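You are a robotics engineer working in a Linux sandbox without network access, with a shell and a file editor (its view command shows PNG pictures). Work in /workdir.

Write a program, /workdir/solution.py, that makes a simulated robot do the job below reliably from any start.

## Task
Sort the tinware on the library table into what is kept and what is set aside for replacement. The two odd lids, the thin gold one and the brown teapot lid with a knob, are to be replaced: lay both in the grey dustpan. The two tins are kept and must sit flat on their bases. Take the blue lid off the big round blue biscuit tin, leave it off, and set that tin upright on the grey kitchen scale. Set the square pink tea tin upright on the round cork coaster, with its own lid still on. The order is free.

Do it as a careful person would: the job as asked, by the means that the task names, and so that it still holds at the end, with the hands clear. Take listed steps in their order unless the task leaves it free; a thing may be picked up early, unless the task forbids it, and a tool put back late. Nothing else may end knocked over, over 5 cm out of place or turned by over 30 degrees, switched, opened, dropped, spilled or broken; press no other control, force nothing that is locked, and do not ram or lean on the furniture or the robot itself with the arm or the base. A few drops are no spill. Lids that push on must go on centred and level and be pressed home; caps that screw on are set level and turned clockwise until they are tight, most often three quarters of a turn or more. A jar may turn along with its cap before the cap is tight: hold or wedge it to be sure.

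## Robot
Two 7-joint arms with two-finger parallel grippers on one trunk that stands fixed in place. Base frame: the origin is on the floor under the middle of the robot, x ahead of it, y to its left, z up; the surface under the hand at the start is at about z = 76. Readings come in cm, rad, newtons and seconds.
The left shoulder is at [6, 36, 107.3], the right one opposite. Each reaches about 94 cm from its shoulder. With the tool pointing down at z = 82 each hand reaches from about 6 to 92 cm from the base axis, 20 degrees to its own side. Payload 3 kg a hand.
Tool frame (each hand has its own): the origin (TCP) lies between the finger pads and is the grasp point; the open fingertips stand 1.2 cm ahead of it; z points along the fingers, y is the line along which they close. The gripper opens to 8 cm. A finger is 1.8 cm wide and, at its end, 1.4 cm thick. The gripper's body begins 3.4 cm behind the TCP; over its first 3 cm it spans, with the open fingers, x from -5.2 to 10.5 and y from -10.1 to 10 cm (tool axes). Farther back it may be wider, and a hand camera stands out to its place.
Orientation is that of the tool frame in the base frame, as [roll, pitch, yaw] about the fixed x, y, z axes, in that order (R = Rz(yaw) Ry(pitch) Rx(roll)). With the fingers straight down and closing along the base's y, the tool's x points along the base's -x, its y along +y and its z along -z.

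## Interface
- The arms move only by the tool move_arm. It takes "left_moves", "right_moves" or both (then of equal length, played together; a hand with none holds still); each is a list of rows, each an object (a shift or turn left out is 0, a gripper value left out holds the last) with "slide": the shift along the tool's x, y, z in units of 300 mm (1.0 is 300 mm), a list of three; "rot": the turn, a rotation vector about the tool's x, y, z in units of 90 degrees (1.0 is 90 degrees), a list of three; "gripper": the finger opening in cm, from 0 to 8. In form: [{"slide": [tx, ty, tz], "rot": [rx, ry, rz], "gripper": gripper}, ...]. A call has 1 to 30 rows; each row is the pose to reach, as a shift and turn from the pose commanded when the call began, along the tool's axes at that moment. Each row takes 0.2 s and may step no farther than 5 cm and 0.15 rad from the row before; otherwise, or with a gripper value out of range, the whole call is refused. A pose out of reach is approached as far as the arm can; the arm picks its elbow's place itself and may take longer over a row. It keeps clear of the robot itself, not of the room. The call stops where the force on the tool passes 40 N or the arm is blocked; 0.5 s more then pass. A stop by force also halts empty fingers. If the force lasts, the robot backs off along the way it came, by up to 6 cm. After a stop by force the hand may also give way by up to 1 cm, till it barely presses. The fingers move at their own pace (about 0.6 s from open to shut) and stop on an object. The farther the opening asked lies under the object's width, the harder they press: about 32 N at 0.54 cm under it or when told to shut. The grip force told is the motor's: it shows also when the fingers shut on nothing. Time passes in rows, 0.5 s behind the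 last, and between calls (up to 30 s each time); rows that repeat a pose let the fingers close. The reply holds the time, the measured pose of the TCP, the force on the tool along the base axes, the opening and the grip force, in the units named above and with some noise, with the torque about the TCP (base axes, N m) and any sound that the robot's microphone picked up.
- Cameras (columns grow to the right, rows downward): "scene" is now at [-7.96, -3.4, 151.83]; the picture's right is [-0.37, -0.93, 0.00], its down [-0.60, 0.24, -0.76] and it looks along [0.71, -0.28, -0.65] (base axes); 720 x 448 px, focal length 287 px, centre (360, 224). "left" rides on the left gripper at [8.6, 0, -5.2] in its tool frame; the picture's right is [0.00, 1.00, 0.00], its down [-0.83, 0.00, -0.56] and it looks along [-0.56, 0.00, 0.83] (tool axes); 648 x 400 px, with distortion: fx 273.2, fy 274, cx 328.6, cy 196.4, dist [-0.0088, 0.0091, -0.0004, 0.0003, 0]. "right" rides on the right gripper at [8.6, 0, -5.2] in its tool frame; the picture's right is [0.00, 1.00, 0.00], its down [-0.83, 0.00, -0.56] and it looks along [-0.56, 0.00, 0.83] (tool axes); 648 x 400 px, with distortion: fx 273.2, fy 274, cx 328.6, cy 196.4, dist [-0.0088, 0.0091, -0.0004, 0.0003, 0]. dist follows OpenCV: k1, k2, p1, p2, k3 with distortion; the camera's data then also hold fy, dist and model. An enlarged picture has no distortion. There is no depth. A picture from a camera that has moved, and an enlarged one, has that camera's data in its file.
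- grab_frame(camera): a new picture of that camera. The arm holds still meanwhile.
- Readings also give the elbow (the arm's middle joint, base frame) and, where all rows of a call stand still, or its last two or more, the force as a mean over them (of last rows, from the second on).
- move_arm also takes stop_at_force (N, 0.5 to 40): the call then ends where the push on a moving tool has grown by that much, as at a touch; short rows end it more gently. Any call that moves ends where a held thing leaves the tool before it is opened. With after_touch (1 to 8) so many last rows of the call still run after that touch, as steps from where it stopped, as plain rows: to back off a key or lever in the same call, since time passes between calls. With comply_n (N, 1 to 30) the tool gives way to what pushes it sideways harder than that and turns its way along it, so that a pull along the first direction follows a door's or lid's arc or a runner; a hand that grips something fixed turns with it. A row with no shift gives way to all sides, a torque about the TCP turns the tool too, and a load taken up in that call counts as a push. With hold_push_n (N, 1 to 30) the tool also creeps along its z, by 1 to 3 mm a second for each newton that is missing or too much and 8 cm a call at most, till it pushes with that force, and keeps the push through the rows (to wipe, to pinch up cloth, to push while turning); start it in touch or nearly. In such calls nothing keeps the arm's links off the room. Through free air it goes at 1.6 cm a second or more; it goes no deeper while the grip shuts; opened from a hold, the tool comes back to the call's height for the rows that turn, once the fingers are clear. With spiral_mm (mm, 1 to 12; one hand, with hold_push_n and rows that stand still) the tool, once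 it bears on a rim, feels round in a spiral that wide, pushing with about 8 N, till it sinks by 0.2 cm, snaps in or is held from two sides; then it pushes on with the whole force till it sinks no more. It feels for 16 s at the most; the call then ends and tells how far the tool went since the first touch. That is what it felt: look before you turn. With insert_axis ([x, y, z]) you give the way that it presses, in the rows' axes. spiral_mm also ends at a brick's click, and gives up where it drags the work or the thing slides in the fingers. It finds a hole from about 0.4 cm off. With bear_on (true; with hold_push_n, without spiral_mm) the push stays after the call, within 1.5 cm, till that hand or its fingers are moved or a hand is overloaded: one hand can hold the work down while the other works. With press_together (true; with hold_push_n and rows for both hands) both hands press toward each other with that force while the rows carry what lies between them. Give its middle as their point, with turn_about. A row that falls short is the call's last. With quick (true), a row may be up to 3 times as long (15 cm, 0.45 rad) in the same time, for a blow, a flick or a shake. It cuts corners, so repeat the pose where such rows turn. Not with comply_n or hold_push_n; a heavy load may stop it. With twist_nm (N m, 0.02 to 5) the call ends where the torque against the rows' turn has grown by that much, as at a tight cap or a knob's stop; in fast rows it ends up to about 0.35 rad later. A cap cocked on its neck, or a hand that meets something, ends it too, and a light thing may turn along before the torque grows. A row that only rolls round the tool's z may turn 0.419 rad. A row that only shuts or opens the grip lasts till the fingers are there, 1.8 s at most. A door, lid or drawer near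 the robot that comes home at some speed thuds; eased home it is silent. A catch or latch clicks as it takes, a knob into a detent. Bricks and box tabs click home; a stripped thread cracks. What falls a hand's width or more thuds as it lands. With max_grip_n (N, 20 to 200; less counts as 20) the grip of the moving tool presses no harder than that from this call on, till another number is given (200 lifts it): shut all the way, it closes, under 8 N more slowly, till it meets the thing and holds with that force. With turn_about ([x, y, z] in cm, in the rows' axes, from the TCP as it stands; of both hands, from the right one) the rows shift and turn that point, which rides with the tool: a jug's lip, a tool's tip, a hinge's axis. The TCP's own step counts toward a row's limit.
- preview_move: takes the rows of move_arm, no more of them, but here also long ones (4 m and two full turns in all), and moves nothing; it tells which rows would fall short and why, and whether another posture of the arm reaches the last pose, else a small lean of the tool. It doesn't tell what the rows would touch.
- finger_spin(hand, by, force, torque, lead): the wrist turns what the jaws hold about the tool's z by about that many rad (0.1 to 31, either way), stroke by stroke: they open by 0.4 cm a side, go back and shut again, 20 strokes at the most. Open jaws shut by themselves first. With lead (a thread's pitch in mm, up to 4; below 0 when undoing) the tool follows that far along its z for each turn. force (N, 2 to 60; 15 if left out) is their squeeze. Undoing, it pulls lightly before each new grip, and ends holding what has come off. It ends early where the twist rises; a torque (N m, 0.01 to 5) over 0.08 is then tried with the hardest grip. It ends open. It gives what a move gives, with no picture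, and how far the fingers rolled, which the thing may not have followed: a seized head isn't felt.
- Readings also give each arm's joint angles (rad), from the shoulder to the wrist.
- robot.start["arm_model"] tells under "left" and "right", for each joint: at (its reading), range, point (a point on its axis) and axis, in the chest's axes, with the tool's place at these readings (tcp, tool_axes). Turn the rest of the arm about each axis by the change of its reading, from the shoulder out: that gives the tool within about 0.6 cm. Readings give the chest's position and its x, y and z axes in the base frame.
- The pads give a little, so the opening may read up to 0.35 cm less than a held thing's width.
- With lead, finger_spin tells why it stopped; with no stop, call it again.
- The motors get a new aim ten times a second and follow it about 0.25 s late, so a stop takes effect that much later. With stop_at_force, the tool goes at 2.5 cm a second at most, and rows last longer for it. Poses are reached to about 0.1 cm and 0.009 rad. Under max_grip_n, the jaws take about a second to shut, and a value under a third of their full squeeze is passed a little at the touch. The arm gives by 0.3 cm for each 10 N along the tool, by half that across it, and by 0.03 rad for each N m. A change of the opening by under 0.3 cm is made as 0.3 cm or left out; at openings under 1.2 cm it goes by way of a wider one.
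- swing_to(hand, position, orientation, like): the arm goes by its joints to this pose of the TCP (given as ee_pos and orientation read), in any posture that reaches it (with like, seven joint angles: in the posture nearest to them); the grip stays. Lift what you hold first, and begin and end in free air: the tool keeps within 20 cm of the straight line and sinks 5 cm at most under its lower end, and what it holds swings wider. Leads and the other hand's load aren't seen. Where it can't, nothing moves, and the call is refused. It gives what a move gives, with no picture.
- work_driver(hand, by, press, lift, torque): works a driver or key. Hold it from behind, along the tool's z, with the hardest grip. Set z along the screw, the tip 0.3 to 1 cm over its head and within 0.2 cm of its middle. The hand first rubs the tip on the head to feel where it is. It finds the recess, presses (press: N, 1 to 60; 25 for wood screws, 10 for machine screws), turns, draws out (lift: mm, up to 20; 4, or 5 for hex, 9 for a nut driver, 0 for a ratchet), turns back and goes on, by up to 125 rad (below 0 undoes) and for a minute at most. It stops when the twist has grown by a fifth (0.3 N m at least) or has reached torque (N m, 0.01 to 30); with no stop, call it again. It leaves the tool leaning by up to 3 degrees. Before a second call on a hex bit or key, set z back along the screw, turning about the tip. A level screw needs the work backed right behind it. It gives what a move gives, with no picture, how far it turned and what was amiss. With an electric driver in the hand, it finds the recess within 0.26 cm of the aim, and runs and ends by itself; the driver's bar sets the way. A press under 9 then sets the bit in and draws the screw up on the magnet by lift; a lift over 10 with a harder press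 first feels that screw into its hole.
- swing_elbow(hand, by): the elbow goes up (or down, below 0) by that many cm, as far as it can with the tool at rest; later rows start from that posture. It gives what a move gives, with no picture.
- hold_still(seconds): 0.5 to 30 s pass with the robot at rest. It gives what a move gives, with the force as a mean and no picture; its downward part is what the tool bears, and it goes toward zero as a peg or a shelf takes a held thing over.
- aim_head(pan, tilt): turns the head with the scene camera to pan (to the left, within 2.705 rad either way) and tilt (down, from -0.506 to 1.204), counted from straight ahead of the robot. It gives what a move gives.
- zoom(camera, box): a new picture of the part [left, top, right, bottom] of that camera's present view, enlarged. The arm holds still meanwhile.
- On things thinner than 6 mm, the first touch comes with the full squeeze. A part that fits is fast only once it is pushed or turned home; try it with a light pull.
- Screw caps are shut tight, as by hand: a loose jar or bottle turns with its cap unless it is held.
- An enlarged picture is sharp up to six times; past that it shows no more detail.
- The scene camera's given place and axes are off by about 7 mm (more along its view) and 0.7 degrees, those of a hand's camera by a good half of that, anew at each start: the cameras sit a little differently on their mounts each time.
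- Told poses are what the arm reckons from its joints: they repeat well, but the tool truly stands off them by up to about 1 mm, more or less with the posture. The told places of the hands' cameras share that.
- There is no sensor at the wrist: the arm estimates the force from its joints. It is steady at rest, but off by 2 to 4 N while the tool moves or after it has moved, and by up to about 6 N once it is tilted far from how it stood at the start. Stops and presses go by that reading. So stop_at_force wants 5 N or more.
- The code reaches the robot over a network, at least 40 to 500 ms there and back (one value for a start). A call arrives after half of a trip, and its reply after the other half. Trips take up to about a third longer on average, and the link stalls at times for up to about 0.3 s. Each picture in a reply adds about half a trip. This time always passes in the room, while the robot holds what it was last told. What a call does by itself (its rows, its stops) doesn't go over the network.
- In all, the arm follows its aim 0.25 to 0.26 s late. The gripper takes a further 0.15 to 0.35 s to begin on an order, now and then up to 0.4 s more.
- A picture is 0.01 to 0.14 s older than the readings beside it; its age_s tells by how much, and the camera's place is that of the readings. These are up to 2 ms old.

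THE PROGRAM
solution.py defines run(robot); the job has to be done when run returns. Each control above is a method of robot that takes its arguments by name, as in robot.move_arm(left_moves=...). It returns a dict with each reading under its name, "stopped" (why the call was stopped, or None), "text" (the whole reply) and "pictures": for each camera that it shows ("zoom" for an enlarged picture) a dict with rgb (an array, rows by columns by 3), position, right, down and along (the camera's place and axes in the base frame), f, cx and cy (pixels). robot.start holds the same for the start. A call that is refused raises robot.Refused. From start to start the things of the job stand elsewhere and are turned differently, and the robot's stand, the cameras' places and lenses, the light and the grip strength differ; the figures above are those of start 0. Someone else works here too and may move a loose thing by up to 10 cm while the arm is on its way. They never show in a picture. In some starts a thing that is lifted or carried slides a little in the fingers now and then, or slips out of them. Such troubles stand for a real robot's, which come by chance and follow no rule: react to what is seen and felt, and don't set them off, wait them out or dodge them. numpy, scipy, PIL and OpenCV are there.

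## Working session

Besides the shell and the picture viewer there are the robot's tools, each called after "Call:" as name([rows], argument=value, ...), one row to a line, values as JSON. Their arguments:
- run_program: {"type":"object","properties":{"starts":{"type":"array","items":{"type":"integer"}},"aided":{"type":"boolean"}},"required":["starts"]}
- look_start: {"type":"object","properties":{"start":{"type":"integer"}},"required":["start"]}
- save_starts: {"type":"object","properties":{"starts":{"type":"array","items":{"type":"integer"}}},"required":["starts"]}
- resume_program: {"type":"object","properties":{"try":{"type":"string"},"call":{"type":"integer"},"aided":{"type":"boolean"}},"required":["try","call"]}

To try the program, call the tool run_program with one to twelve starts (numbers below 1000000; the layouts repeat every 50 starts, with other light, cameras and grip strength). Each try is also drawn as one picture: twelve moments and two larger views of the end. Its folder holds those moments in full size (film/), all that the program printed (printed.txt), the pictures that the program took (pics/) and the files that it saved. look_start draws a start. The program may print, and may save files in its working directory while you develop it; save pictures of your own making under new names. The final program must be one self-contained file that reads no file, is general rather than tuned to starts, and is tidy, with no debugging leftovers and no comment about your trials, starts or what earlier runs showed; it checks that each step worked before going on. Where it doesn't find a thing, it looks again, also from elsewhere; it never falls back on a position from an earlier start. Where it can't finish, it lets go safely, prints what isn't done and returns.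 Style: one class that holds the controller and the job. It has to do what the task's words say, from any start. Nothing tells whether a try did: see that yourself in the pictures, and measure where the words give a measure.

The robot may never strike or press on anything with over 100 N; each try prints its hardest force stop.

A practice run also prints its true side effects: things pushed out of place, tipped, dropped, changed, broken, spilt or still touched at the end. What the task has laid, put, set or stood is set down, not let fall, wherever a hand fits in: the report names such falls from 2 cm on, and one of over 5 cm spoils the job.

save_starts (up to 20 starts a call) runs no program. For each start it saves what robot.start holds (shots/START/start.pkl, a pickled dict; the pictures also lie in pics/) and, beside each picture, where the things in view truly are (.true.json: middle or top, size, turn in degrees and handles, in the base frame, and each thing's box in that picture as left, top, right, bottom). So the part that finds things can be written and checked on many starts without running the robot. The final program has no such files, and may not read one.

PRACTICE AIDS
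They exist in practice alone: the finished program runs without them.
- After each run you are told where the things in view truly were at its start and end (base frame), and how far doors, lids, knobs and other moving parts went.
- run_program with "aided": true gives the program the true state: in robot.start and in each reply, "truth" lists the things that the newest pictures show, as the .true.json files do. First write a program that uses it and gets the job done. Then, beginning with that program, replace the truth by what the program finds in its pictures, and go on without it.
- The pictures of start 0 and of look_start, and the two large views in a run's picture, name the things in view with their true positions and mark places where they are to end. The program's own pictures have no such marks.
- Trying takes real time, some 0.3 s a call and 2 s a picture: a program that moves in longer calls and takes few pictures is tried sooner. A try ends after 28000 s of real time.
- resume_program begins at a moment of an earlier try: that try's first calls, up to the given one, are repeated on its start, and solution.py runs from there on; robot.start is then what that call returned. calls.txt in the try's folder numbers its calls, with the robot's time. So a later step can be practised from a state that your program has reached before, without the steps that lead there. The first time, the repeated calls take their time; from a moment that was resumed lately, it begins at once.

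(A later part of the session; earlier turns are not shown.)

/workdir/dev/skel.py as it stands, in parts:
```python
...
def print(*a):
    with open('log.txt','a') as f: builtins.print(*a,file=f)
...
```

Call:
run_program(starts=[121,123,74,75,76,77,78,301,304,311], aided=true)

```text
start 121: the program ran to its end; ended at 342 s after 167 calls; force stops 0; side effects: none; picture: runs/037_start121/film.png
truly, at the start (base frame, cm): wax tin lid middle [40.2, 9.0, 85.2], turned -90.0 degrees; dustpan top [32.0, -37.0, 76.5], turned -90.0 degrees; teapot lid middle [53.0, -22.0, 78.0], turned -90.0 degrees; biscuit tin middle [47.0, 10.0, 80.2], turned -90.0 degrees; kitchen scale pan top [79.8, -1.0, 77.8], turned -90.0 degrees; tea tin middle [27.4, -5.3, 81.6], turned -80.0 degrees; coaster middle [53.1, -8.5, 76.3], turned 8.0 degrees; mug middle [59.0, -36.0, 80.7], turned -70.0 degrees; lid middle [47.0, 10.0, 84.8], turned -90.0 degrees; dustpan middle [32.0, -33.2, 79.2], turned -90.0 degrees; teaspoon middle [49.0, -47.0, 76.7], turned -85.0 degrees; mug middle [64.0, -50.0, 80.7], turned -120.0 degrees; kettle switch middle [71.7, -38.1, 79.8], turned to 0.0 degrees (shut 0.0, open 14.0); kettle lid middle [82.4, -35.6, 97.5], turned to -0.0 degrees (shut 0.0, open 82.0); milk jug middle [75.0, -21.0, 81.0], turned 90.0 degrees; lid middle [27.4, -5.3, 86.7], turned -80.0 degrees
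truly, at the end (base frame, cm): wax tin lid middle [37.3, -37.4, 76.8], turned -90.0 degrees; dustpan top [32.0, -37.0, 76.5], turned -90.0 degrees; teapot lid middle [26.0, -40.5, 78.4], turned -135.0 degrees; biscuit tin middle [79.6, -0.4, 82.0], turned -90.0 degrees; tea tin middle [53.0, -8.2, 82.2], turned -75.0 degrees; coaster middle [53.1, -8.5, 76.3], turned 8.0 degrees; teaspoon middle [49.0, -47.0, 76.7], turned -85.0 degrees; book middle [56.0, -68.0, 77.5], turned -179.0 degrees; book middle [57.0, 56.0, 77.5], turned 38.0 degrees; felt dauber middle [63.0, 72.0, 78.9], turned -90.0 degrees; dustpan middle [32.0, -33.2, 79.2], turned -90.0 degrees; mug middle [64.0, -50.0, 80.7], turned -120.0 degrees; water jug middle [58.0, -89.0, 86.5], turned 70.0 degrees; lid middle [40.9, 34.1, 77.7], turned -90.0 degrees
truly, parts that move: kettle switch turns from 0 (shut) to 14 (open) degrees: 0 at the start, 0 to 0 on the way, 0 at the end; kettle lid turns from 0 (shut) to 82 (open) degrees: -0 at the start, -0 to -0 on the way, -0 at the end; kitchen scale tare button slides from 0 (shut) to 2 (open) mm: -0 at the start, -0 to -0 on the way, -0 at the end; middle table drawer slides from 0 (shut) to 281 (open) mm: 0 at the start, 0 to 0 on the way, 0 at the end; right table drawer slides from 0 (shut) to 281 (open) mm: 0 at the start, 0 to 0 on the way, 0 at the end; left table drawer slides from 0 (shut) to 281 (open) mm: 0 at the start, 0 to 0 on the way, 0 at the end
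The tinware is sorted.

start 123: the program ran to its end; ended at 330 s after 162 calls; force stops 0; side effects: none; picture: runs/037_start123/film.png
truly, at the start (base frame, cm): wax tin lid middle [45.2, 14.0, 85.2], turned -90.0 degrees; dustpan top [36.3, -36.8, 76.5], turned 89.0 degrees; teapot lid middle [58.0, -17.0, 78.0], turned -90.0 degrees; biscuit tin middle [52.0, 15.0, 80.2], turned -90.0 degrees; kitchen scale pan top [84.8, 4.0, 77.8], turned -90.0 degrees; tea tin middle [39.0, -6.5, 81.6], turned -123.0 degrees; coaster middle [55.6, -3.6, 76.3], turned -115.0 degrees; mug middle [64.0, -31.0, 80.7], turned -70.0 degrees; lid middle [52.0, 15.0, 84.8], turned -90.0 degrees; kettle lid middle [87.4, -30.6, 97.5], turned to -0.0 degrees (shut 0.0, open 82.0); lid middle [39.0, -6.5, 86.7], turned -123.0 degrees; kettle switch middle [76.7, -33.1, 79.8], turned to 0.0 degrees (shut 0.0, open 14.0); milk jug middle [80.0, -16.0, 81.0], turned 90.0 degrees; mug middle [69.0, -45.0, 80.7], turned -120.0 degrees; teaspoon middle [54.0, -42.0, 76.7], turned -85.0 degrees; kettle middle [86.6, -33.3, 87.4], turned -105.0 degrees
truly, at the end (base frame, cm): wax tin lid middle [31.3, -36.1, 76.8], turned -121.0 degrees; dustpan top [36.3, -36.8, 76.5], turned 89.0 degrees; teapot lid middle [41.3, -36.3, 78.4], turned -75.0 degrees; biscuit tin middle [84.8, 4.3, 82.0], turned -87.0 degrees; tea tin middle [55.6, -3.5, 82.2], turned -120.0 degrees; coaster middle [55.6, -3.6, 76.3], turned -115.0 degrees; book middle [61.0, -63.0, 77.5], turned -179.0 degrees; book middle [62.0, 61.0, 77.5], turned 38.0 degrees; lid middle [46.2, 39.1, 77.7], turned -90.0 degrees; teaspoon middle [54.0, -42.0, 76.7], turned -85.0 degrees; dustpan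 middle [36.2, -40.6, 79.2], turned 89.0 degrees; water jug middle [63.0, -84.0, 86.5], turned 70.0 degrees
truly, parts that move: kettle lid turns from 0 (shut) to 82 (open) degrees: -0 at the start, -0 to -0 on the way, -0 at the end; kettle switch turns from 0 (shut) to 14 (open) degrees: 0 at the start, 0 to 0 on the way, 0 at the end; right table drawer slides from 0 (shut) to 281 (open) mm: 0 at the start, 0 to 0 on the way, 0 at the end; kitchen scale tare button slides from 0 (shut) to 2 (open) mm: -0 at the start, -0 to -0 on the way, -0 at the end; middle table drawer slides from 0 (shut) to 281 (open) mm: 0 at the start, 0 to 0 on the way, 0 at the end; left table drawer slides from 0 (shut) to 281 (open) mm: 0 at the start, 0 to 0 on the way, 0 at the end
The tinware is sorted.

start 74: the program ran to its end; ended at 399 s after 174 calls; force stops 0; side effects: none; picture: runs/037_start74/film.png
truly, at the start (base frame, cm): wax tin lid middle [45.2, 9.0, 85.2], turned -90.0 degrees; dustpan top [36.5, -24.3, 76.5], turned -90.0 degrees; teapot lid middle [63.9, -22.0, 78.0], turned -15.0 degrees; biscuit tin middle [52.0, 10.0, 80.2], turned -90.0 degrees; kitchen scale pan top [84.8, -1.0, 77.8], turned -90.0 degrees; tea tin middle [32.2, 5.8, 81.6], turned 42.0 degrees; coaster middle [62.0, -9.0, 76.3], turned -90.0 degrees; kettle lid middle [87.4, -35.6, 97.5], turned to -0.0 degrees (shut 0.0, open 82.0); lid middle [52.0, 10.0, 84.8], turned -90.0 degrees; mug middle [64.0, -36.0, 80.7], turned -70.0 degrees; kettle switch middle [76.7, -38.1, 79.8], turned to 0.0 degrees (shut 0.0, open 14.0); mug middle [69.0, -50.0, 80.7], turned -120.0 degrees; milk jug middle [80.0, -21.0, 81.0], turned 90.0 degrees; kettle middle [86.6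, -38.3, 87.4], turned -105.0 degrees; teaspoon middle [54.0, -47.0, 76.7], turned -85.0 degrees; lid middle [32.2, 5.8, 86.7], turned 42.0 degrees
truly, at the end (base frame, cm): wax tin lid middle [41.3, -23.7, 76.8], turned -90.0 degrees; dustpan top [36.5, -24.3, 76.5], turned -90.0 degrees; teapot lid middle [29.8, -27.6, 78.4], turned -105.0 degrees; biscuit tin middle [85.2, -0.7, 82.0], turned -150.0 degrees; tea tin middle [61.9, -9.2, 82.2], turned 31.0 degrees; coaster middle [62.0, -9.0, 76.3], turned -90.0 degrees; teaspoon middle [54.0, -47.0, 76.7], turned -85.0 degrees; book middle [61.0, -68.0, 77.5], turned -179.0 degrees; book middle [62.0, 56.0, 77.5], turned 38.0 degrees; lid middle [46.1, 34.0, 77.7], turned -91.0 degrees; right table drawer middle [41.1, -63.3, 65.3], slid to 0.0 (shut 0.0, open 28.1)
truly, parts that move: kettle lid turns from 0 (shut) to 82 (open) degrees: -0 at the start, -0 to -0 on the way, -0 at the end; kettle switch turns from 0 (shut) to 14 (open) degrees: 0 at the start, 0 to 0 on the way, 0 at the end; right table drawer slides from 0 (shut) to 281 (open) mm: 0 at the start, 0 to 0 on the way, 0 at the end; kitchen scale tare button slides from 0 (shut) to 2 (open) mm: -0 at the start, -0 to -0 on the way, -0 at the end; middle table drawer slides from 0 (shut) to 281 (open) mm: 0 at the start, 0 to 0 on the way, 0 at the end; left table drawer slides from 0 (shut) to 281 (open) mm: 0 at the start, 0 to 0 on the way, 0 at the end
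The tinware is sorted.

start 75: the program ran to its end; ended at 376 s after 187 calls; force stops 0; side effects: none; picture: runs/037_start75/film.png
truly, at the start (base frame, cm): wax tin lid middle [45.2, 9.0, 85.2], turned -90.0 degrees; dustpan top [37.0, -37.0, 76.5], turned -90.0 degrees; teapot lid middle [63.9, -21.0, 78.0], turned 103.0 degrees; biscuit tin middle [52.0, 10.0, 80.2], turned -90.0 degrees; kitchen scale pan top [84.8, -1.0, 77.8], turned -90.0 degrees; tea tin middle [35.4, -3.4, 81.6], turned 17.0 degrees; coaster middle [62.0, -9.0, 76.3], turned -90.0 degrees; lid middle [52.0, 10.0, 84.8], turned -90.0 degrees; mug middle [64.0, -36.0, 80.7], turned -70.0 degrees; mug middle [69.0, -50.0, 80.7], turned -120.0 degrees; kettle lid middle [87.4, -35.6, 97.5], turned to -0.0 degrees (shut 0.0, open 82.0); teaspoon middle [54.0, -47.0, 76.7], turned -85.0 degrees; kettle switch middle [76.7, -38.1, 79.8], turned to 0.0 degrees (shut 0.0, open 14.0); dustpan middle [37.0, -33.2, 79.2], turned -90.0 degrees; kettle middle [86.6, -38.3, 87.4], turned -105.0 degrees; milk jug middle [80.0, -21.0, 81.0], turned 90.0 degrees
truly, at the end (base frame, cm): wax tin lid middle [41.9, -37.7, 76.8], turned -109.0 degrees; dustpan top [37.0, -37.0, 76.5], turned -90.0 degrees; teapot lid middle [31.7, -37.6, 78.4], turned 119.0 degrees; biscuit tin middle [85.0, -0.6, 82.0], turned -49.0 degrees; tea tin middle [61.7, -9.1, 82.2], turned 15.0 degrees; coaster middle [62.0, -9.0, 76.3], turned -90.0 degrees; teaspoon middle [54.0, -47.0, 76.7], turned -85.0 degrees; book middle [61.0, -68.0, 77.5], turned -179.0 degrees; book middle [62.0, 56.0, 77.5], turned 38.0 degrees; dustpan middle [37.0, -33.2, 79.2], turned -90.0 degrees; lid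 middle [46.1, 33.9, 77.7], turned -89.0 degrees; felt dauber middle [68.0, 72.0, 78.9], turned -90.0 degrees; right table drawer middle [41.1, -63.3, 65.3], slid to 0.0 (shut 0.0, open 28.1)
truly, parts that move: kettle lid turns from 0 (shut) to 82 (open) degrees: -0 at the start, -0 to -0 on the way, -0 at the end; kettle switch turns from 0 (shut) to 14 (open) degrees: 0 at the start, 0 to 0 on the way, 0 at the end; right table drawer slides from 0 (shut) to 281 (open) mm: 0 at the start, 0 to 0 on the way, 0 at the end; kitchen scale tare button slides from 0 (shut) to 2 (open) mm: -0 at the start, -0 to -0 on the way, -0 at the end; middle table drawer slides from 0 (shut) to 281 (open) mm: 0 at the start, 0 to 0 on the way, 0 at the end; left table drawer slides from 0 (shut) to 281 (open) mm: 0 at the start, 0 to 0 on the way, 0 at the end
The tinware is sorted.

start 76: the program ran to its end; ended at 389 s after 182 calls; force stops 0; side effects: none; picture: runs/037_start76/film.png
truly, at the start (base frame, cm): wax tin lid middle [45.2, 24.0, 85.2], turned -90.0 degrees; dustpan top [35.4, -24.2, 76.5], turned -92.0 degrees; teapot lid middle [58.0, -7.0, 78.0], turned -90.0 degrees; biscuit tin middle [52.0, 25.0, 80.2], turned -90.0 degrees; kitchen scale pan top [84.8, 14.0, 77.8], turned -90.0 degrees; tea tin middle [45.1, 6.9, 81.6], turned 44.0 degrees; coaster middle [61.3, 5.6, 76.3], turned 68.0 degrees; kettle lid middle [87.4, -20.6, 97.5], turned to -0.0 degrees (shut 0.0, open 82.0); lid middle [52.0, 25.0, 84.8], turned -90.0 degrees; mug middle [64.0, -21.0, 80.7], turned -70.0 degrees; kettle switch middle [76.7, -23.1, 79.8], turned to 0.0 degrees (shut 0.0, open 14.0); kettle middle [86.6, -23.3, 87.4], turned -105.0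 degrees; milk jug middle [80.0, -6.0, 81.0], turned 90.0 degrees; mug middle [69.0, -35.0, 80.7], turned -120.0 degrees; kettle base middle [87.5, -20.3, 77.1], turned -105.0 degrees; lid middle [45.1, 6.9, 86.7], turned 44.0 degrees
truly, at the end (base frame, cm): wax tin lid middle [30.3, -24.5, 76.8], turned -105.0 degrees; dustpan top [35.4, -24.2, 76.5], turned -92.0 degrees; teapot lid middle [40.1, -24.8, 78.4], turned -166.0 degrees; biscuit tin middle [85.1, 14.4, 82.0], turned -84.0 degrees; tea tin middle [61.4, 5.4, 82.2], turned 46.0 degrees; coaster middle [61.3, 5.6, 76.3], turned 68.0 degrees; lid middle [46.2, 49.0, 77.7], turned -90.0 degrees; water jug middle [63.0, -74.0, 86.5], turned 70.0 degrees; book middle [61.0, -53.0, 77.5], turned -179.0 degrees; book middle [62.0, 71.0, 77.5], turned 38.0 degrees; left table drawer middle [41.1, 58.3, 65.3], slid to 0.0 (shut 0.0, open 28.1)
truly, parts that move: kettle lid turns from 0 (shut) to 82 (open) degrees: -0 at the start, -0 to -0 on the way, -0 at the end; kettle switch turns from 0 (shut) to 14 (open) degrees: 0 at the start, 0 to 0 on the way, 0 at the end; left table drawer slides from 0 (shut) to 281 (open) mm: 0 at the start, 0 to 0 on the way, 0 at the end; kitchen scale tare button slides from 0 (shut) to 2 (open) mm: -0 at the start, -0 to -0 on the way, -0 at the end; middle table drawer slides from 0 (shut) to 281 (open) mm: 0 at the start, 0 to 0 on the way, 0 at the end; right table drawer slides from 0 (shut) to 281 (open) mm: 0 at the start, 0 to 0 on the way, 0 at the end
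The tinware is sorted.

start 77: the program ran to its end; ended at 439 s after 223 calls; force stops 0; side effects: none; picture: runs/037_start77/film.png
truly, at the start (base frame, cm): wax tin lid middle [45.2, 14.0, 85.2], turned -90.0 degrees; dustpan top [37.0, -32.0, 76.5], turned -90.0 degrees; teapot lid middle [69.7, -15.4, 78.0], turned 180.0 degrees; biscuit tin middle [52.0, 15.0, 80.2], turned -90.0 degrees; kitchen scale pan top [84.8, 4.0, 77.8], turned -90.0 degrees; tea tin middle [29.4, -4.5, 81.6], turned 3.0 degrees; coaster middle [60.5, -3.2, 76.3], turned 171.0 degrees; mug middle [64.0, -31.0, 80.7], turned -70.0 degrees; lid middle [52.0, 15.0, 84.8], turned -90.0 degrees; kettle lid middle [87.4, -30.6, 97.5], turned to -0.0 degrees (shut 0.0, open 82.0); kettle switch middle [76.7, -33.1, 79.8], turned to 0.0 degrees (shut 0.0, open 14.0); mug middle [69.0, -45.0, 80.7], turned -120.0 degrees; teaspoon middle [54.0, -42.0, 76.7], turned -85.0 degrees; milk jug middle [80.0, -16.0, 81.0], turned 90.0 degrees; dustpan middle [37.0, -28.2, 79.2], turned -90.0 degrees; kettle middle [86.6, -33.3, 87.4], turned -105.0 degrees
truly, at the end (base frame, cm): wax tin lid middle [41.9, -32.6, 76.8], turned -106.0 degrees; dustpan top [37.0, -32.0, 76.5], turned -90.0 degrees; teapot lid middle [30.4, -35.6, 78.4], turned 100.0 degrees; biscuit tin middle [85.0, 4.3, 82.0], turned -86.0 degrees; tea tin middle [60.4, -3.0, 82.2], turned 15.0 degrees; coaster middle [60.5, -3.2, 76.3], turned 171.0 degrees; book middle [61.0, -63.0, 77.5], turned -179.0 degrees; book middle [62.0, 61.0, 77.5], turned 38.0 degrees; lid middle [45.9, 39.0, 77.7], turned -90.0 degrees; teaspoon middle [54.0, -42.0, 76.7], turned -85.0 degrees; water jug middle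 [63.0, -84.0, 86.5], turned 70.0 degrees; dustpan middle [37.0, -28.2, 79.2], turned -90.0 degrees; right table drawer middle [41.1, -58.3, 65.3], slid to 0.0 (shut 0.0, open 28.1)
truly, parts that move: kettle lid turns from 0 (shut) to 82 (open) degrees: -0 at the start, -0 to -0 on the way, -0 at the end; kettle switch turns from 0 (shut) to 14 (open) degrees: 0 at the start, 0 to 0 on the way, 0 at the end; right table drawer slides from 0 (shut) to 281 (open) mm: 0 at the start, 0 to 0 on the way, 0 at the end; kitchen scale tare button slides from 0 (shut) to 2 (open) mm: -0 at the start, -0 to -0 on the way, -0 at the end; middle table drawer slides from 0 (shut) to 281 (open) mm: 0 at the start, 0 to 0 on the way, 0 at the end; left table drawer slides from 0 (shut) to 281 (open) mm: 0 at the start, 0 to 0 on the way, 0 at the end
The tinware is sorted.

start 78: the program ran to its end; ended at 350 s after 158 calls; force stops 0; side effects: none; picture: runs/037_start78/film.png
truly, at the start (base frame, cm): wax tin lid middle [45.2, 14.0, 85.2], turned -90.0 degrees; dustpan top [37.0, -32.0, 76.5], turned -90.0 degrees; teapot lid middle [58.0, -17.0, 78.0], turned -90.0 degrees; biscuit tin middle [52.0, 15.0, 80.2], turned -90.0 degrees; kitchen scale pan top [84.8, 4.0, 77.8], turned -90.0 degrees; tea tin middle [50.1, -1.8, 81.6], turned -70.0 degrees; coaster middle [62.0, -4.0, 76.3], turned -90.0 degrees; lid middle [52.0, 15.0, 84.8], turned -90.0 degrees; lid middle [50.1, -1.8, 86.7], turned -70.0 degrees; mug middle [64.0, -31.0, 80.7], turned -70.0 degrees; dustpan middle [37.0, -28.2, 79.2], turned -90.0 degrees; teaspoon middle [54.0, -42.0, 76.7], turned -85.0 degrees; mug middle [69.0, -45.0, 80.7], turned -120.0 degrees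; kettle switch middle [76.7, -33.1, 79.8], turned to 0.0 degrees (shut 0.0, open 14.0); kettle lid middle [87.4, -30.6, 97.5], turned to -0.0 degrees (shut 0.0, open 82.0); milk jug middle [80.0, -16.0, 81.0], turned 90.0 degrees
truly, at the end (base frame, cm): wax tin lid middle [42.0, -32.7, 76.8], turned -90.0 degrees; dustpan top [37.0, -32.0, 76.5], turned -90.0 degrees; teapot lid middle [31.9, -32.6, 78.4], turned -90.0 degrees; biscuit tin middle [85.3, 4.4, 82.0], turned -85.0 degrees; tea tin middle [62.1, -4.1, 82.2], turned -60.0 degrees; coaster middle [62.0, -4.0, 76.3], turned -90.0 degrees; book middle [61.0, -63.0, 77.5], turned -179.0 degrees; book middle [62.0, 61.0, 77.5], turned 38.0 degrees; lid middle [45.7, 38.9, 77.7], turned -89.0 degrees; teaspoon middle [54.0, -42.0, 76.7], turned -85.0 degrees; water jug middle [63.0, -84.0, 86.5], turned 70.0 degrees; dustpan middle [37.0, -28.2, 79.2], turned -90.0 degrees; right table drawer middle [41.1, -58.3, 65.3], slid to 0.0 (shut 0.0, open 28.1)
truly, parts that move: kettle switch turns from 0 (shut) to 14 (open) degrees: 0 at the start, 0 to 0 on the way, 0 at the end; kettle lid turns from 0 (shut) to 82 (open) degrees: -0 at the start, -0 to -0 on the way, -0 at the end; right table drawer slides from 0 (shut) to 281 (open) mm: 0 at the start, 0 to 0 on the way, 0 at the end; kitchen scale tare button slides from 0 (shut) to 2 (open) mm: -0 at the start, -0 to -0 on the way, -0 at the end; middle table drawer slides from 0 (shut) to 281 (open) mm: 0 at the start, 0 to 0 on the way, 0 at the end; left table drawer slides from 0 (shut) to 281 (open) mm: 0 at the start, 0 to 0 on the way, 0 at the end
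The tinware is sorted.

start 301: the program ran to its end; ended at 331 s after 165 calls; force stops 0; side effects: none; picture: runs/037_start301/film.png
truly, at the start (base frame, cm): wax tin lid middle [50.2, 19.0, 85.2], turned -90.0 degrees; dustpan top [39.8, -36.6, 76.5], turned 96.0 degrees; teapot lid middle [64.6, -11.6, 78.0], turned -113.0 degrees; biscuit tin middle [57.0, 20.0, 80.2], turned -90.0 degrees; kitchen scale pan top [89.8, 9.0, 77.8], turned -90.0 degrees; tea tin middle [34.2, 12.1, 81.6], turned 64.0 degrees; coaster middle [59.8, 2.0, 76.3], turned -77.0 degrees; lid middle [57.0, 20.0, 84.8], turned -90.0 degrees; mug middle [69.0, -26.0, 80.7], turned -70.0 degrees; teaspoon middle [59.0, -37.0, 76.7], turned -85.0 degrees; kettle lid middle [92.4, -25.6, 97.5], turned to -0.0 degrees (shut 0.0, open 82.0); lid middle [34.2, 12.1, 86.7], turned 64.0 degrees; mug middle [74.0, -40.0, 80.7], turned -120.0 degrees; kettle switch middle [81.7, -28.1, 79.8], turned to 0.0 degrees (shut 0.0, open 14.0); dustpan middle [40.2, -40.4, 79.2], turned 96.0 degrees; milk jug middle [85.0, -11.0, 81.0], turned 90.0 degrees
truly, at the end (base frame, cm): wax tin lid middle [34.4, -36.6, 76.8], turned -91.0 degrees; dustpan top [39.8, -36.6, 76.5], turned 96.0 degrees; teapot lid middle [44.4, -35.5, 78.4], turned -83.0 degrees; biscuit tin middle [90.3, 9.5, 82.0], turned -94.0 degrees; tea tin middle [59.8, 1.9, 82.2], turned 61.0 degrees; coaster middle [59.8, 2.0, 76.3], turned -77.0 degrees; lid middle [51.1, 43.9, 77.7], turned -91.0 degrees; dustpan middle [40.2, -40.4, 79.2], turned 96.0 degrees; water jug middle [68.0, -79.0, 86.5], turned 70.0 degrees; book middle [66.0, -58.0, 77.5], turned -179.0 degrees; book middle [67.0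, 66.0, 77.5], turned 38.0 degrees
truly, parts that move: kettle lid turns from 0 (shut) to 82 (open) degrees: -0 at the start, -0 to -0 on the way, -0 at the end; kettle switch turns from 0 (shut) to 14 (open) degrees: 0 at the start, 0 to 0 on the way, 0 at the end; middle table drawer slides from 0 (shut) to 281 (open) mm: 0 at the start, 0 to 0 on the way, 0 at the end; kitchen scale tare button slides from 0 (shut) to 2 (open) mm: -0 at the start, -0 to -0 on the way, -0 at the end; left table drawer slides from 0 (shut) to 281 (open) mm: 0 at the start, 0 to 0 on the way, 0 at the end; right table drawer slides from 0 (shut) to 281 (open) mm: 0 at the start, 0 to 0 on the way, 0 at the end
The tinware is sorted.

start 304: the program ran to its end; ended at 315 s after 165 calls; force stops 0; side effects: none; picture: runs/037_start304/film.png
truly, at the start (base frame, cm): wax tin lid middle [50.2, 19.0, 85.2], turned -90.0 degrees; dustpan top [42.0, -27.0, 76.5], turned -90.0 degrees; teapot lid middle [66.6, -12.5, 78.0], turned 109.0 degrees; biscuit tin middle [57.0, 20.0, 80.2], turned -90.0 degrees; kitchen scale pan top [89.8, 9.0, 77.8], turned -90.0 degrees; tea tin middle [42.4, 4.4, 81.6], turned -89.0 degrees; coaster middle [65.5, 1.5, 76.3], turned 9.0 degrees; lid middle [57.0, 20.0, 84.8], turned -90.0 degrees; mug middle [69.0, -26.0, 80.7], turned -70.0 degrees; lid middle [42.4, 4.4, 86.7], turned -89.0 degrees; dustpan middle [42.0, -23.2, 79.2], turned -90.0 degrees; teaspoon middle [59.0, -37.0, 76.7], turned -85.0 degrees; mug middle [74.0, -40.0, 80.7], turned -120.0 degrees; kettle switch middle [81.7, -28.1, 79.8], turned to 0.0 degrees (shut 0.0, open 14.0); kettle lid middle [92.4, -25.6, 97.5], turned to -0.0 degrees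 (shut 0.0, open 82.0); milk jug middle [85.0, -11.0, 81.0], turned 90.0 degrees
truly, at the end (base frame, cm): wax tin lid middle [47.2, -27.5, 76.8], turned -97.0 degrees; dustpan top [42.0, -27.0, 76.5], turned -90.0 degrees; teapot lid middle [35.7, -30.5, 78.4], turned 35.0 degrees; biscuit tin middle [90.2, 9.5, 82.0], turned -94.0 degrees; tea tin middle [65.5, 1.4, 82.2], turned -90.0 degrees; coaster middle [65.5, 1.5, 76.3], turned 9.0 degrees; lid middle [50.7, 44.1, 77.7], turned -90.0 degrees; water jug middle [68.0, -79.0, 86.5], turned 70.0 degrees; book middle [66.0, -58.0, 77.5], turned -179.0 degrees; book middle [67.0, 66.0, 77.5], turned 38.0 degrees
truly, parts that move: kettle switch turns from 0 (shut) to 14 (open) degrees: 0 at the start, 0 to 0 on the way, 0 at the end; kettle lid turns from 0 (shut) to 82 (open) degrees: -0 at the start, -0 to -0 on the way, -0 at the end; middle table drawer slides from 0 (shut) to 281 (open) mm: 0 at the start, 0 to 0 on the way, 0 at the end; kitchen scale tare button slides from 0 (shut) to 2 (open) mm: -0 at the start, -0 to -0 on the way, -0 at the end; right table drawer slides from 0 (shut) to 281 (open) mm: 0 at the start, 0 to 0 on the way, 0 at the end; left table drawer slides from 0 (shut) to 281 (open) mm: 0 at the start, 0 to 0 on the way, 0 at the end
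The tinware is sorted.

start 311: the program ran to its end; ended at 373 s after 184 calls; force stops 0; side effects: none; picture: runs/037_start311/film.png
truly, at the start (base frame, cm): wax tin lid middle [45.2, 14.0, 85.2], turned -90.0 degrees; dustpan top [36.1, -31.7, 76.5], turned 95.0 degrees; teapot lid middle [58.0, -17.0, 78.0], turned -90.0 degrees; biscuit tin middle [52.0, 15.0, 80.2], turned -90.0 degrees; kitchen scale pan top [84.8, 4.0, 77.8], turned -90.0 degrees; tea tin middle [33.3, -2.1, 81.6], turned -138.0 degrees; coaster middle [59.6, -2.9, 76.3], turned 93.0 degrees; lid middle [52.0, 15.0, 84.8], turned -90.0 degrees; lid middle [33.3, -2.1, 86.7], turned -138.0 degrees; mug middle [64.0, -31.0, 80.7], turned -70.0 degrees; dustpan middle [36.4, -35.5, 79.2], turned 95.0 degrees; teaspoon middle [54.0, -42.0, 76.7], turned -85.0 degrees; kettle lid middle [87.4, -30.6, 97.5], turned to -0.0 degrees (shut 0.0, open 82.0); milk jug middle [80.0, -16.0, 81.0], turned 90.0 degrees; kettle switch middle [76.7, -33.1, 79.8], turned to 0.0 degrees (shut 0.0, open 14.0); mug middle [69.0, -45.0, 80.7], turned -120.0 degrees
truly, at the end (base frame, cm): wax tin lid middle [30.9, -31.7, 76.8], turned -105.0 degrees; dustpan top [36.1, -31.7, 76.5], turned 95.0 degrees; teapot lid middle [41.0, -30.8, 78.4], turned -48.0 degrees; biscuit tin middle [85.1, 4.4, 82.0], turned -86.0 degrees; tea tin middle [59.7, -3.0, 82.2], turned -135.0 degrees; coaster middle [59.6, -2.9, 76.3], turned 93.0 degrees; book middle [61.0, -63.0, 77.5], turned -179.0 degrees; book middle [62.0, 61.0, 77.5], turned 38.0 degrees; lid middle [46.0, 39.0, 77.7], turned -90.0 degrees; teaspoon middle [54.0, -42.0, 76.7], turned -85.0 degrees; water jug middle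 [63.0, -84.0, 86.5], turned 70.0 degrees; dustpan middle [36.4, -35.5, 79.2], turned 95.0 degrees; right table drawer middle [41.1, -58.3, 65.3], slid to 0.0 (shut 0.0, open 28.1)
truly, parts that move: kettle lid turns from 0 (shut) to 82 (open) degrees: -0 at the start, -0 to -0 on the way, -0 at the end; kettle switch turns from 0 (shut) to 14 (open) degrees: 0 at the start, 0 to 0 on the way, 0 at the end; right table drawer slides from 0 (shut) to 281 (open) mm: 0 at the start, 0 to 0 on the way, 0 at the end; kitchen scale tare button slides from 0 (shut) to 2 (open) mm: -0 at the start, -0 to -0 on the way, -0 at the end; middle table drawer slides from 0 (shut) to 281 (open) mm: 0 at the start, 0 to 0 on the way, 0 at the end; left table drawer slides from 0 (shut) to 281 (open) mm: 0 at the start, 0 to 0 on the way, 0 at the end
The tinware is sorted.
```

```bash
cd /workdir && python3 dev/sum.py 037 | grep -v SWING | cut -c1-190
```

```text
== 037_start74
   END gold [-0.6, 4.8] z76.3 teapot [3.3, -6.7] z76.4 blue [16.5, -49.6] z76.0 biscuit [0.4, 0.3] z77.8 tea [0.2, -0.1] z76.6 tealid [0.0, 0.0, 9.8]
   plans gold:r3 teapot:l10 blue:l0 biscuit:r4 tea:r-0 | touches 0.23 0.20 0.10 -0.13 -0.03 0.32 -0.10 | previews failed 3
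== 037_start75
   !! moved teapot lid [63.7, -21.1, 76.0, 1.8, 0.0] [61.3, -21.8, 76.0, 1.78, 0.0] call 52 approach teapot lid
   approach False ([2.46, 0.69, 0.0],) shows 0.48 0.07 call 52
   FIND teapot lid LEAN 6s [0.0, 0.0] right True 0.51 ([-0.04, -0.07, 0.0],) call 65 survey
   END gold [0.7, 4.9] z76.3 teapot [0.6, -5.3] z76.3 blue [-51.6, -6.7] z76.0 biscuit [0.2, 0.4] z77.8 tea [0.1, -0.3] z76.6 tealid [0.0, 0.0, 9.8]
   plans gold:r3 teapot:l13 teapot:r12 blue:l0 biscuit:r4 tea:r-0 | touches 0.32 -0.05 0.04 -0.10 0.35 0.14 0.08 | previews failed 0
== 037_start76
   !! moved teapot lid [58.0, -7.0, 76.0, -1.57, 0.0] [49.3, -5.0, 76.0, -1.59, 0.0] call 55 approach teapot lid
   approach False ([8.72, -1.98, 0.0],) shows 0.61 0.72 0.05 call 56
   FIND teapot lid LEAN 6s [0.0, 0.0] right True 0.48 ([-0.09, 0.01, 0.0],) call 68 survey
   END gold [0.5, -5.1] z76.3 teapot [0.4, 4.7] z76.3 blue [-38.5, -35.1] z76.0 biscuit [0.3, 0.4] z77.8 tea [-0.1, -0.2] z76.6 tealid [0.0, 0.0, 9.8]
   plans gold:l2 teapot:l1 teapot:r7 blue:l0 biscuit:l1 tea:r-0 | touches 0.28 -0.22 0.13 -0.10 -0.02 -0.03 0.37 | previews failed 0
== 037_start77
   !! moved teapot lid [69.7, -15.4, 76.0, 3.14, 0.0] [61.1, -20.3, 76.0, 3.12, 0.0] call 54 approach teapot lid
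   approach False ([8.58, 4.79, 0.0],) shows 0.59 0.65 -0.12 call 55
   FIND teapot lid LEAN 4s [0.0, 0.0] right True 0.58 ([-0.0, -0.05, 0.0],) call 68 survey
   STOP left at [54.68, -18.02, 82.56, -1.54, -0.4, 0.0] to [30.41, -35.52, 82.9, -2.62, -0.4, 0.0] row 5 the held thing left the tool call 83 held teapot lid
   in_hand False w 0.0 f 28.5 [0.0, 0.0, 3.8]   call 83
   FIND teapot lid LEAN 4s [0.0, 0.0] right True 0.53 ([0.03, -0.12, 0.0],) call 95 survey
   STOP left at [37.32, 47.87, 109.5, -0.12, -0.06, 0.01] to [38.0, 62.0, 110.0, 0.3, 0.0, 0.0] short call 115 survey
   END gold [0.6, 4.9] z76.3 teapot [3.6, -6.6] z76.4 blue [-37.3, -36.6] z76.0 biscuit [0.2, 0.3] z77.8 tea [0.1, -0.2] z76.6 tealid [0.0, 0.0, 9.8]
   plans gold:r3 teapot:r16 teapot:l26 teapot:l9 blue:l0 biscuit:l3 tea:l0 | touches 0.34 -0.03 0.08 -0.14 -0.03 0.07 -0.20 | previews failed 5
== 037_start78
   END gold [0.7, 5.0] z76.3 teapot [0.6, -5.1] z76.3 blue [-37.8, -36.4] z76.0 biscuit [0.5, 0.4] z77.8 tea [0.1, 0.1] z76.6 tealid [0.0, 0.0, 9.8]
   plans gold:r3 teapot:l6 blue:l0 biscuit:l3 tea:r-0 | touches 0.29 0.07 0.14 -0.06 0.02 0.16 0.31 | previews failed 0
== 037_start121
   approach True ([-0.11, 0.05, 0.0],) shows 0.41 0.55 0.34 call 55
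   END gold [0.4, 5.3] z76.3 teapot [3.5, -6.0] z76.3 blue [-34.5, -38.7] z76.0 biscuit [-0.2, 0.6] z77.8 tea [-0.1, 0.3] z76.6 tealid [0.0, 0.0, 9.8]
   plans gold:r3 teapot:l9 blue:l1 biscuit:r1 tea:l0 | touches 0.32 -0.35 0.22 -0.14 -0.03 -0.13 -0.68 | previews failed 0
== 037_start123
   END gold [0.6, 5.0] z76.3 teapot [0.6, -5.0] z76.3 blue [-36.8, -36.7] z76.0 biscuit [0.0, 0.3] z77.8 tea [-0.1, -0.0] z76.6 tealid [0.0, 0.0, 9.8]
   plans gold:l2 teapot:r2 blue:l0 biscuit:l3 tea:l-0 | touches 0.43 -0.17 -0.03 -0.10 -0.03 0.06 -0.27 | previews failed 0
== 037_start301
   END gold [0.6, 5.4] z76.3 teapot [0.6, -4.7] z76.3 blue [-31.6, -41.5] z76.0 biscuit [0.5, 0.5] z77.8 tea [0.1, -0.0] z76.6 tealid [0.0, 0.0, 9.8]
   plans gold:l2 teapot:r2 blue:l0 biscuit:l5 tea:r-0 | touches 0.25 -0.53 0.00 -0.13 -0.02 0.22 0.27 | previews failed 0
== 037_start304
   END gold [0.5, 5.2] z76.3 teapot [3.5, -6.3] z76.3 blue [-31.8, -41.8] z76.0 biscuit [0.4, 0.5] z77.8 tea [-0.0, -0.1] z76.6 tealid [0.0, 0.0, 9.8]
   plans gold:r1 teapot:l7 blue:l0 biscuit:l5 tea:l0 | touches 0.36 -0.25 0.11 -0.13 -0.01 0.24 -0.23 | previews failed 0
== 037_start311
   !! moved teapot lid [58.0, -17.0, 76.0, -1.57, 0.0] [64.1, -15.5, 76.0, -1.62, 0.0] call 55 approach teapot lid
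   approach False ([-6.13, -1.56, 0.0],) shows 0.58 0.70 -0.07 call 56
   FIND teapot lid LEAN 4s [0.0, 0.0] right True 0.56 ([0.06, -0.11, 0.0],) call 66 survey
   STOP left at [45.95, 39.0, 80.85, -0.26, 0.01, -0.0] to [45.99, 39.0, 80.5, -0.26, 0.0, -0.0] row 19 the force on the tool changed by as much as was asked call 102 held blue lid
   FIND coaster scene False 0.20 ([0.03, -0.04, 0.0],) call 184 survey
   END gold [0.5, 5.2] z76.3 teapot [0.5, -5.0] z76.3 blue [-37.2, -36.6] z76.0 biscuit [0.3, 0.4] z77.8 tea [-0.1, -0.1] z76.6 tealid [0.0, 0.0, 9.8]
   plans gold:l1 teapot:l2 teapot:r5 blue:l0 biscuit:l3 tea:l-0 | touches 0.42 -0.10 0.17 -0.13 -0.03 0.09 0.06 | previews failed 0
```

```bash
cd /workdir && cp dev/main.py dev/main_038.py && cp dev/main.py solution.py && python3 -m py_compile solution.py && grep -nE "truth|open\(|pickle|json|imwrite|print\(" solution.py; grep -n "#" solution.py | grep -v -- "-----" | cut -c1-140; python3 - <<'E'
import ast,re
src=open('/workdir/solution.py').read(); t=ast.parse(src)
names=[n.name for n in ast.walk(t) if isinstance(n,ast.FunctionDef)]+[x.id for n in t.body if isinstance(n,ast.Assign) for x in ast.walk(n.targets[0]) if isinstance(x,ast.Name)]
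print('unused:',[n for n in names if len(re.findall(r'\b'+n+r'\b',src))<2])
E
```

```text
1004:        print("Not done: " + "; ".join(undone) if undone else "The tinware is sorted.")
19:# What is moved, in the order of work, and what it is put on.
21:# Places on each base, the best first: the lids lie side by side, and the tin keeps off the tare button.
34:# A tone is (greyness, pinkness, brightness) in log colour, counted from the table's wood.
47:# The level outlines of each thing: half length, half width, corner radius, middle, colour within.
60:# Radius and height of the things that count as round obstacles.
63:# The turn after which a thing that is not round looks the same again.
65:# What a thing can rest on: the base, the half size of its top and the height that it gives.
71:# The scores at which a thing counts as found anew, and as still in its place; brown on wood is faint.
75:# Each grasp: how far the fingers are from the thing's middle and above its foot; the opening on the
76:# way in; the widths that tell of a good hold; how far the thing can slide down in it; and how high
77:# it is carried over whatever lies under it.
85:# The small lids can sag or tilt in the fingers unfelt, so they pass over other things this much higher.
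87:# The tea tin's lid is wider than the jaws open, so they slide in under it from this far aside.
89:# Points on the underside of the gripper's body and of its camera, in the tool frame.
462:                # An outline that leans away from the camera shrinks to a line and tells little.
489:        # From very near, the top fills the picture and has no edges; a glare may bleach its colour.
513:            # The biscuits in the open tin have the gold lid's colour.
571:                # A lid that slipped there may have come to lean on something.
614:        # In front of the table there is no wood either, but nothing stands there.
699:                # A leaning thing is taken with the jaws closing across its slope and the camera facing it.
702:                # A finger that came down on the overhanging side would tip the lid.
770:        # Should the thing slip, it had better not land on another one or near the table's edge.
819:        # These are shallow to take, so the fingertips feel for their tops.
842:        # A wall that has slid down to the fingertips lets the thing droop.
849:            # The gold lid's rim is too thin to tell by the jaws, so it has to be seen.
867:        # A tin that slides in the fingers may drag unfelt, so its hold is looked at every few cm.
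872:                # The tin droops when it slides or when it spreads the fingers.
896:            # A tin that stands askew may jam between the open jaws and come along.
unused: ['__init__']
```

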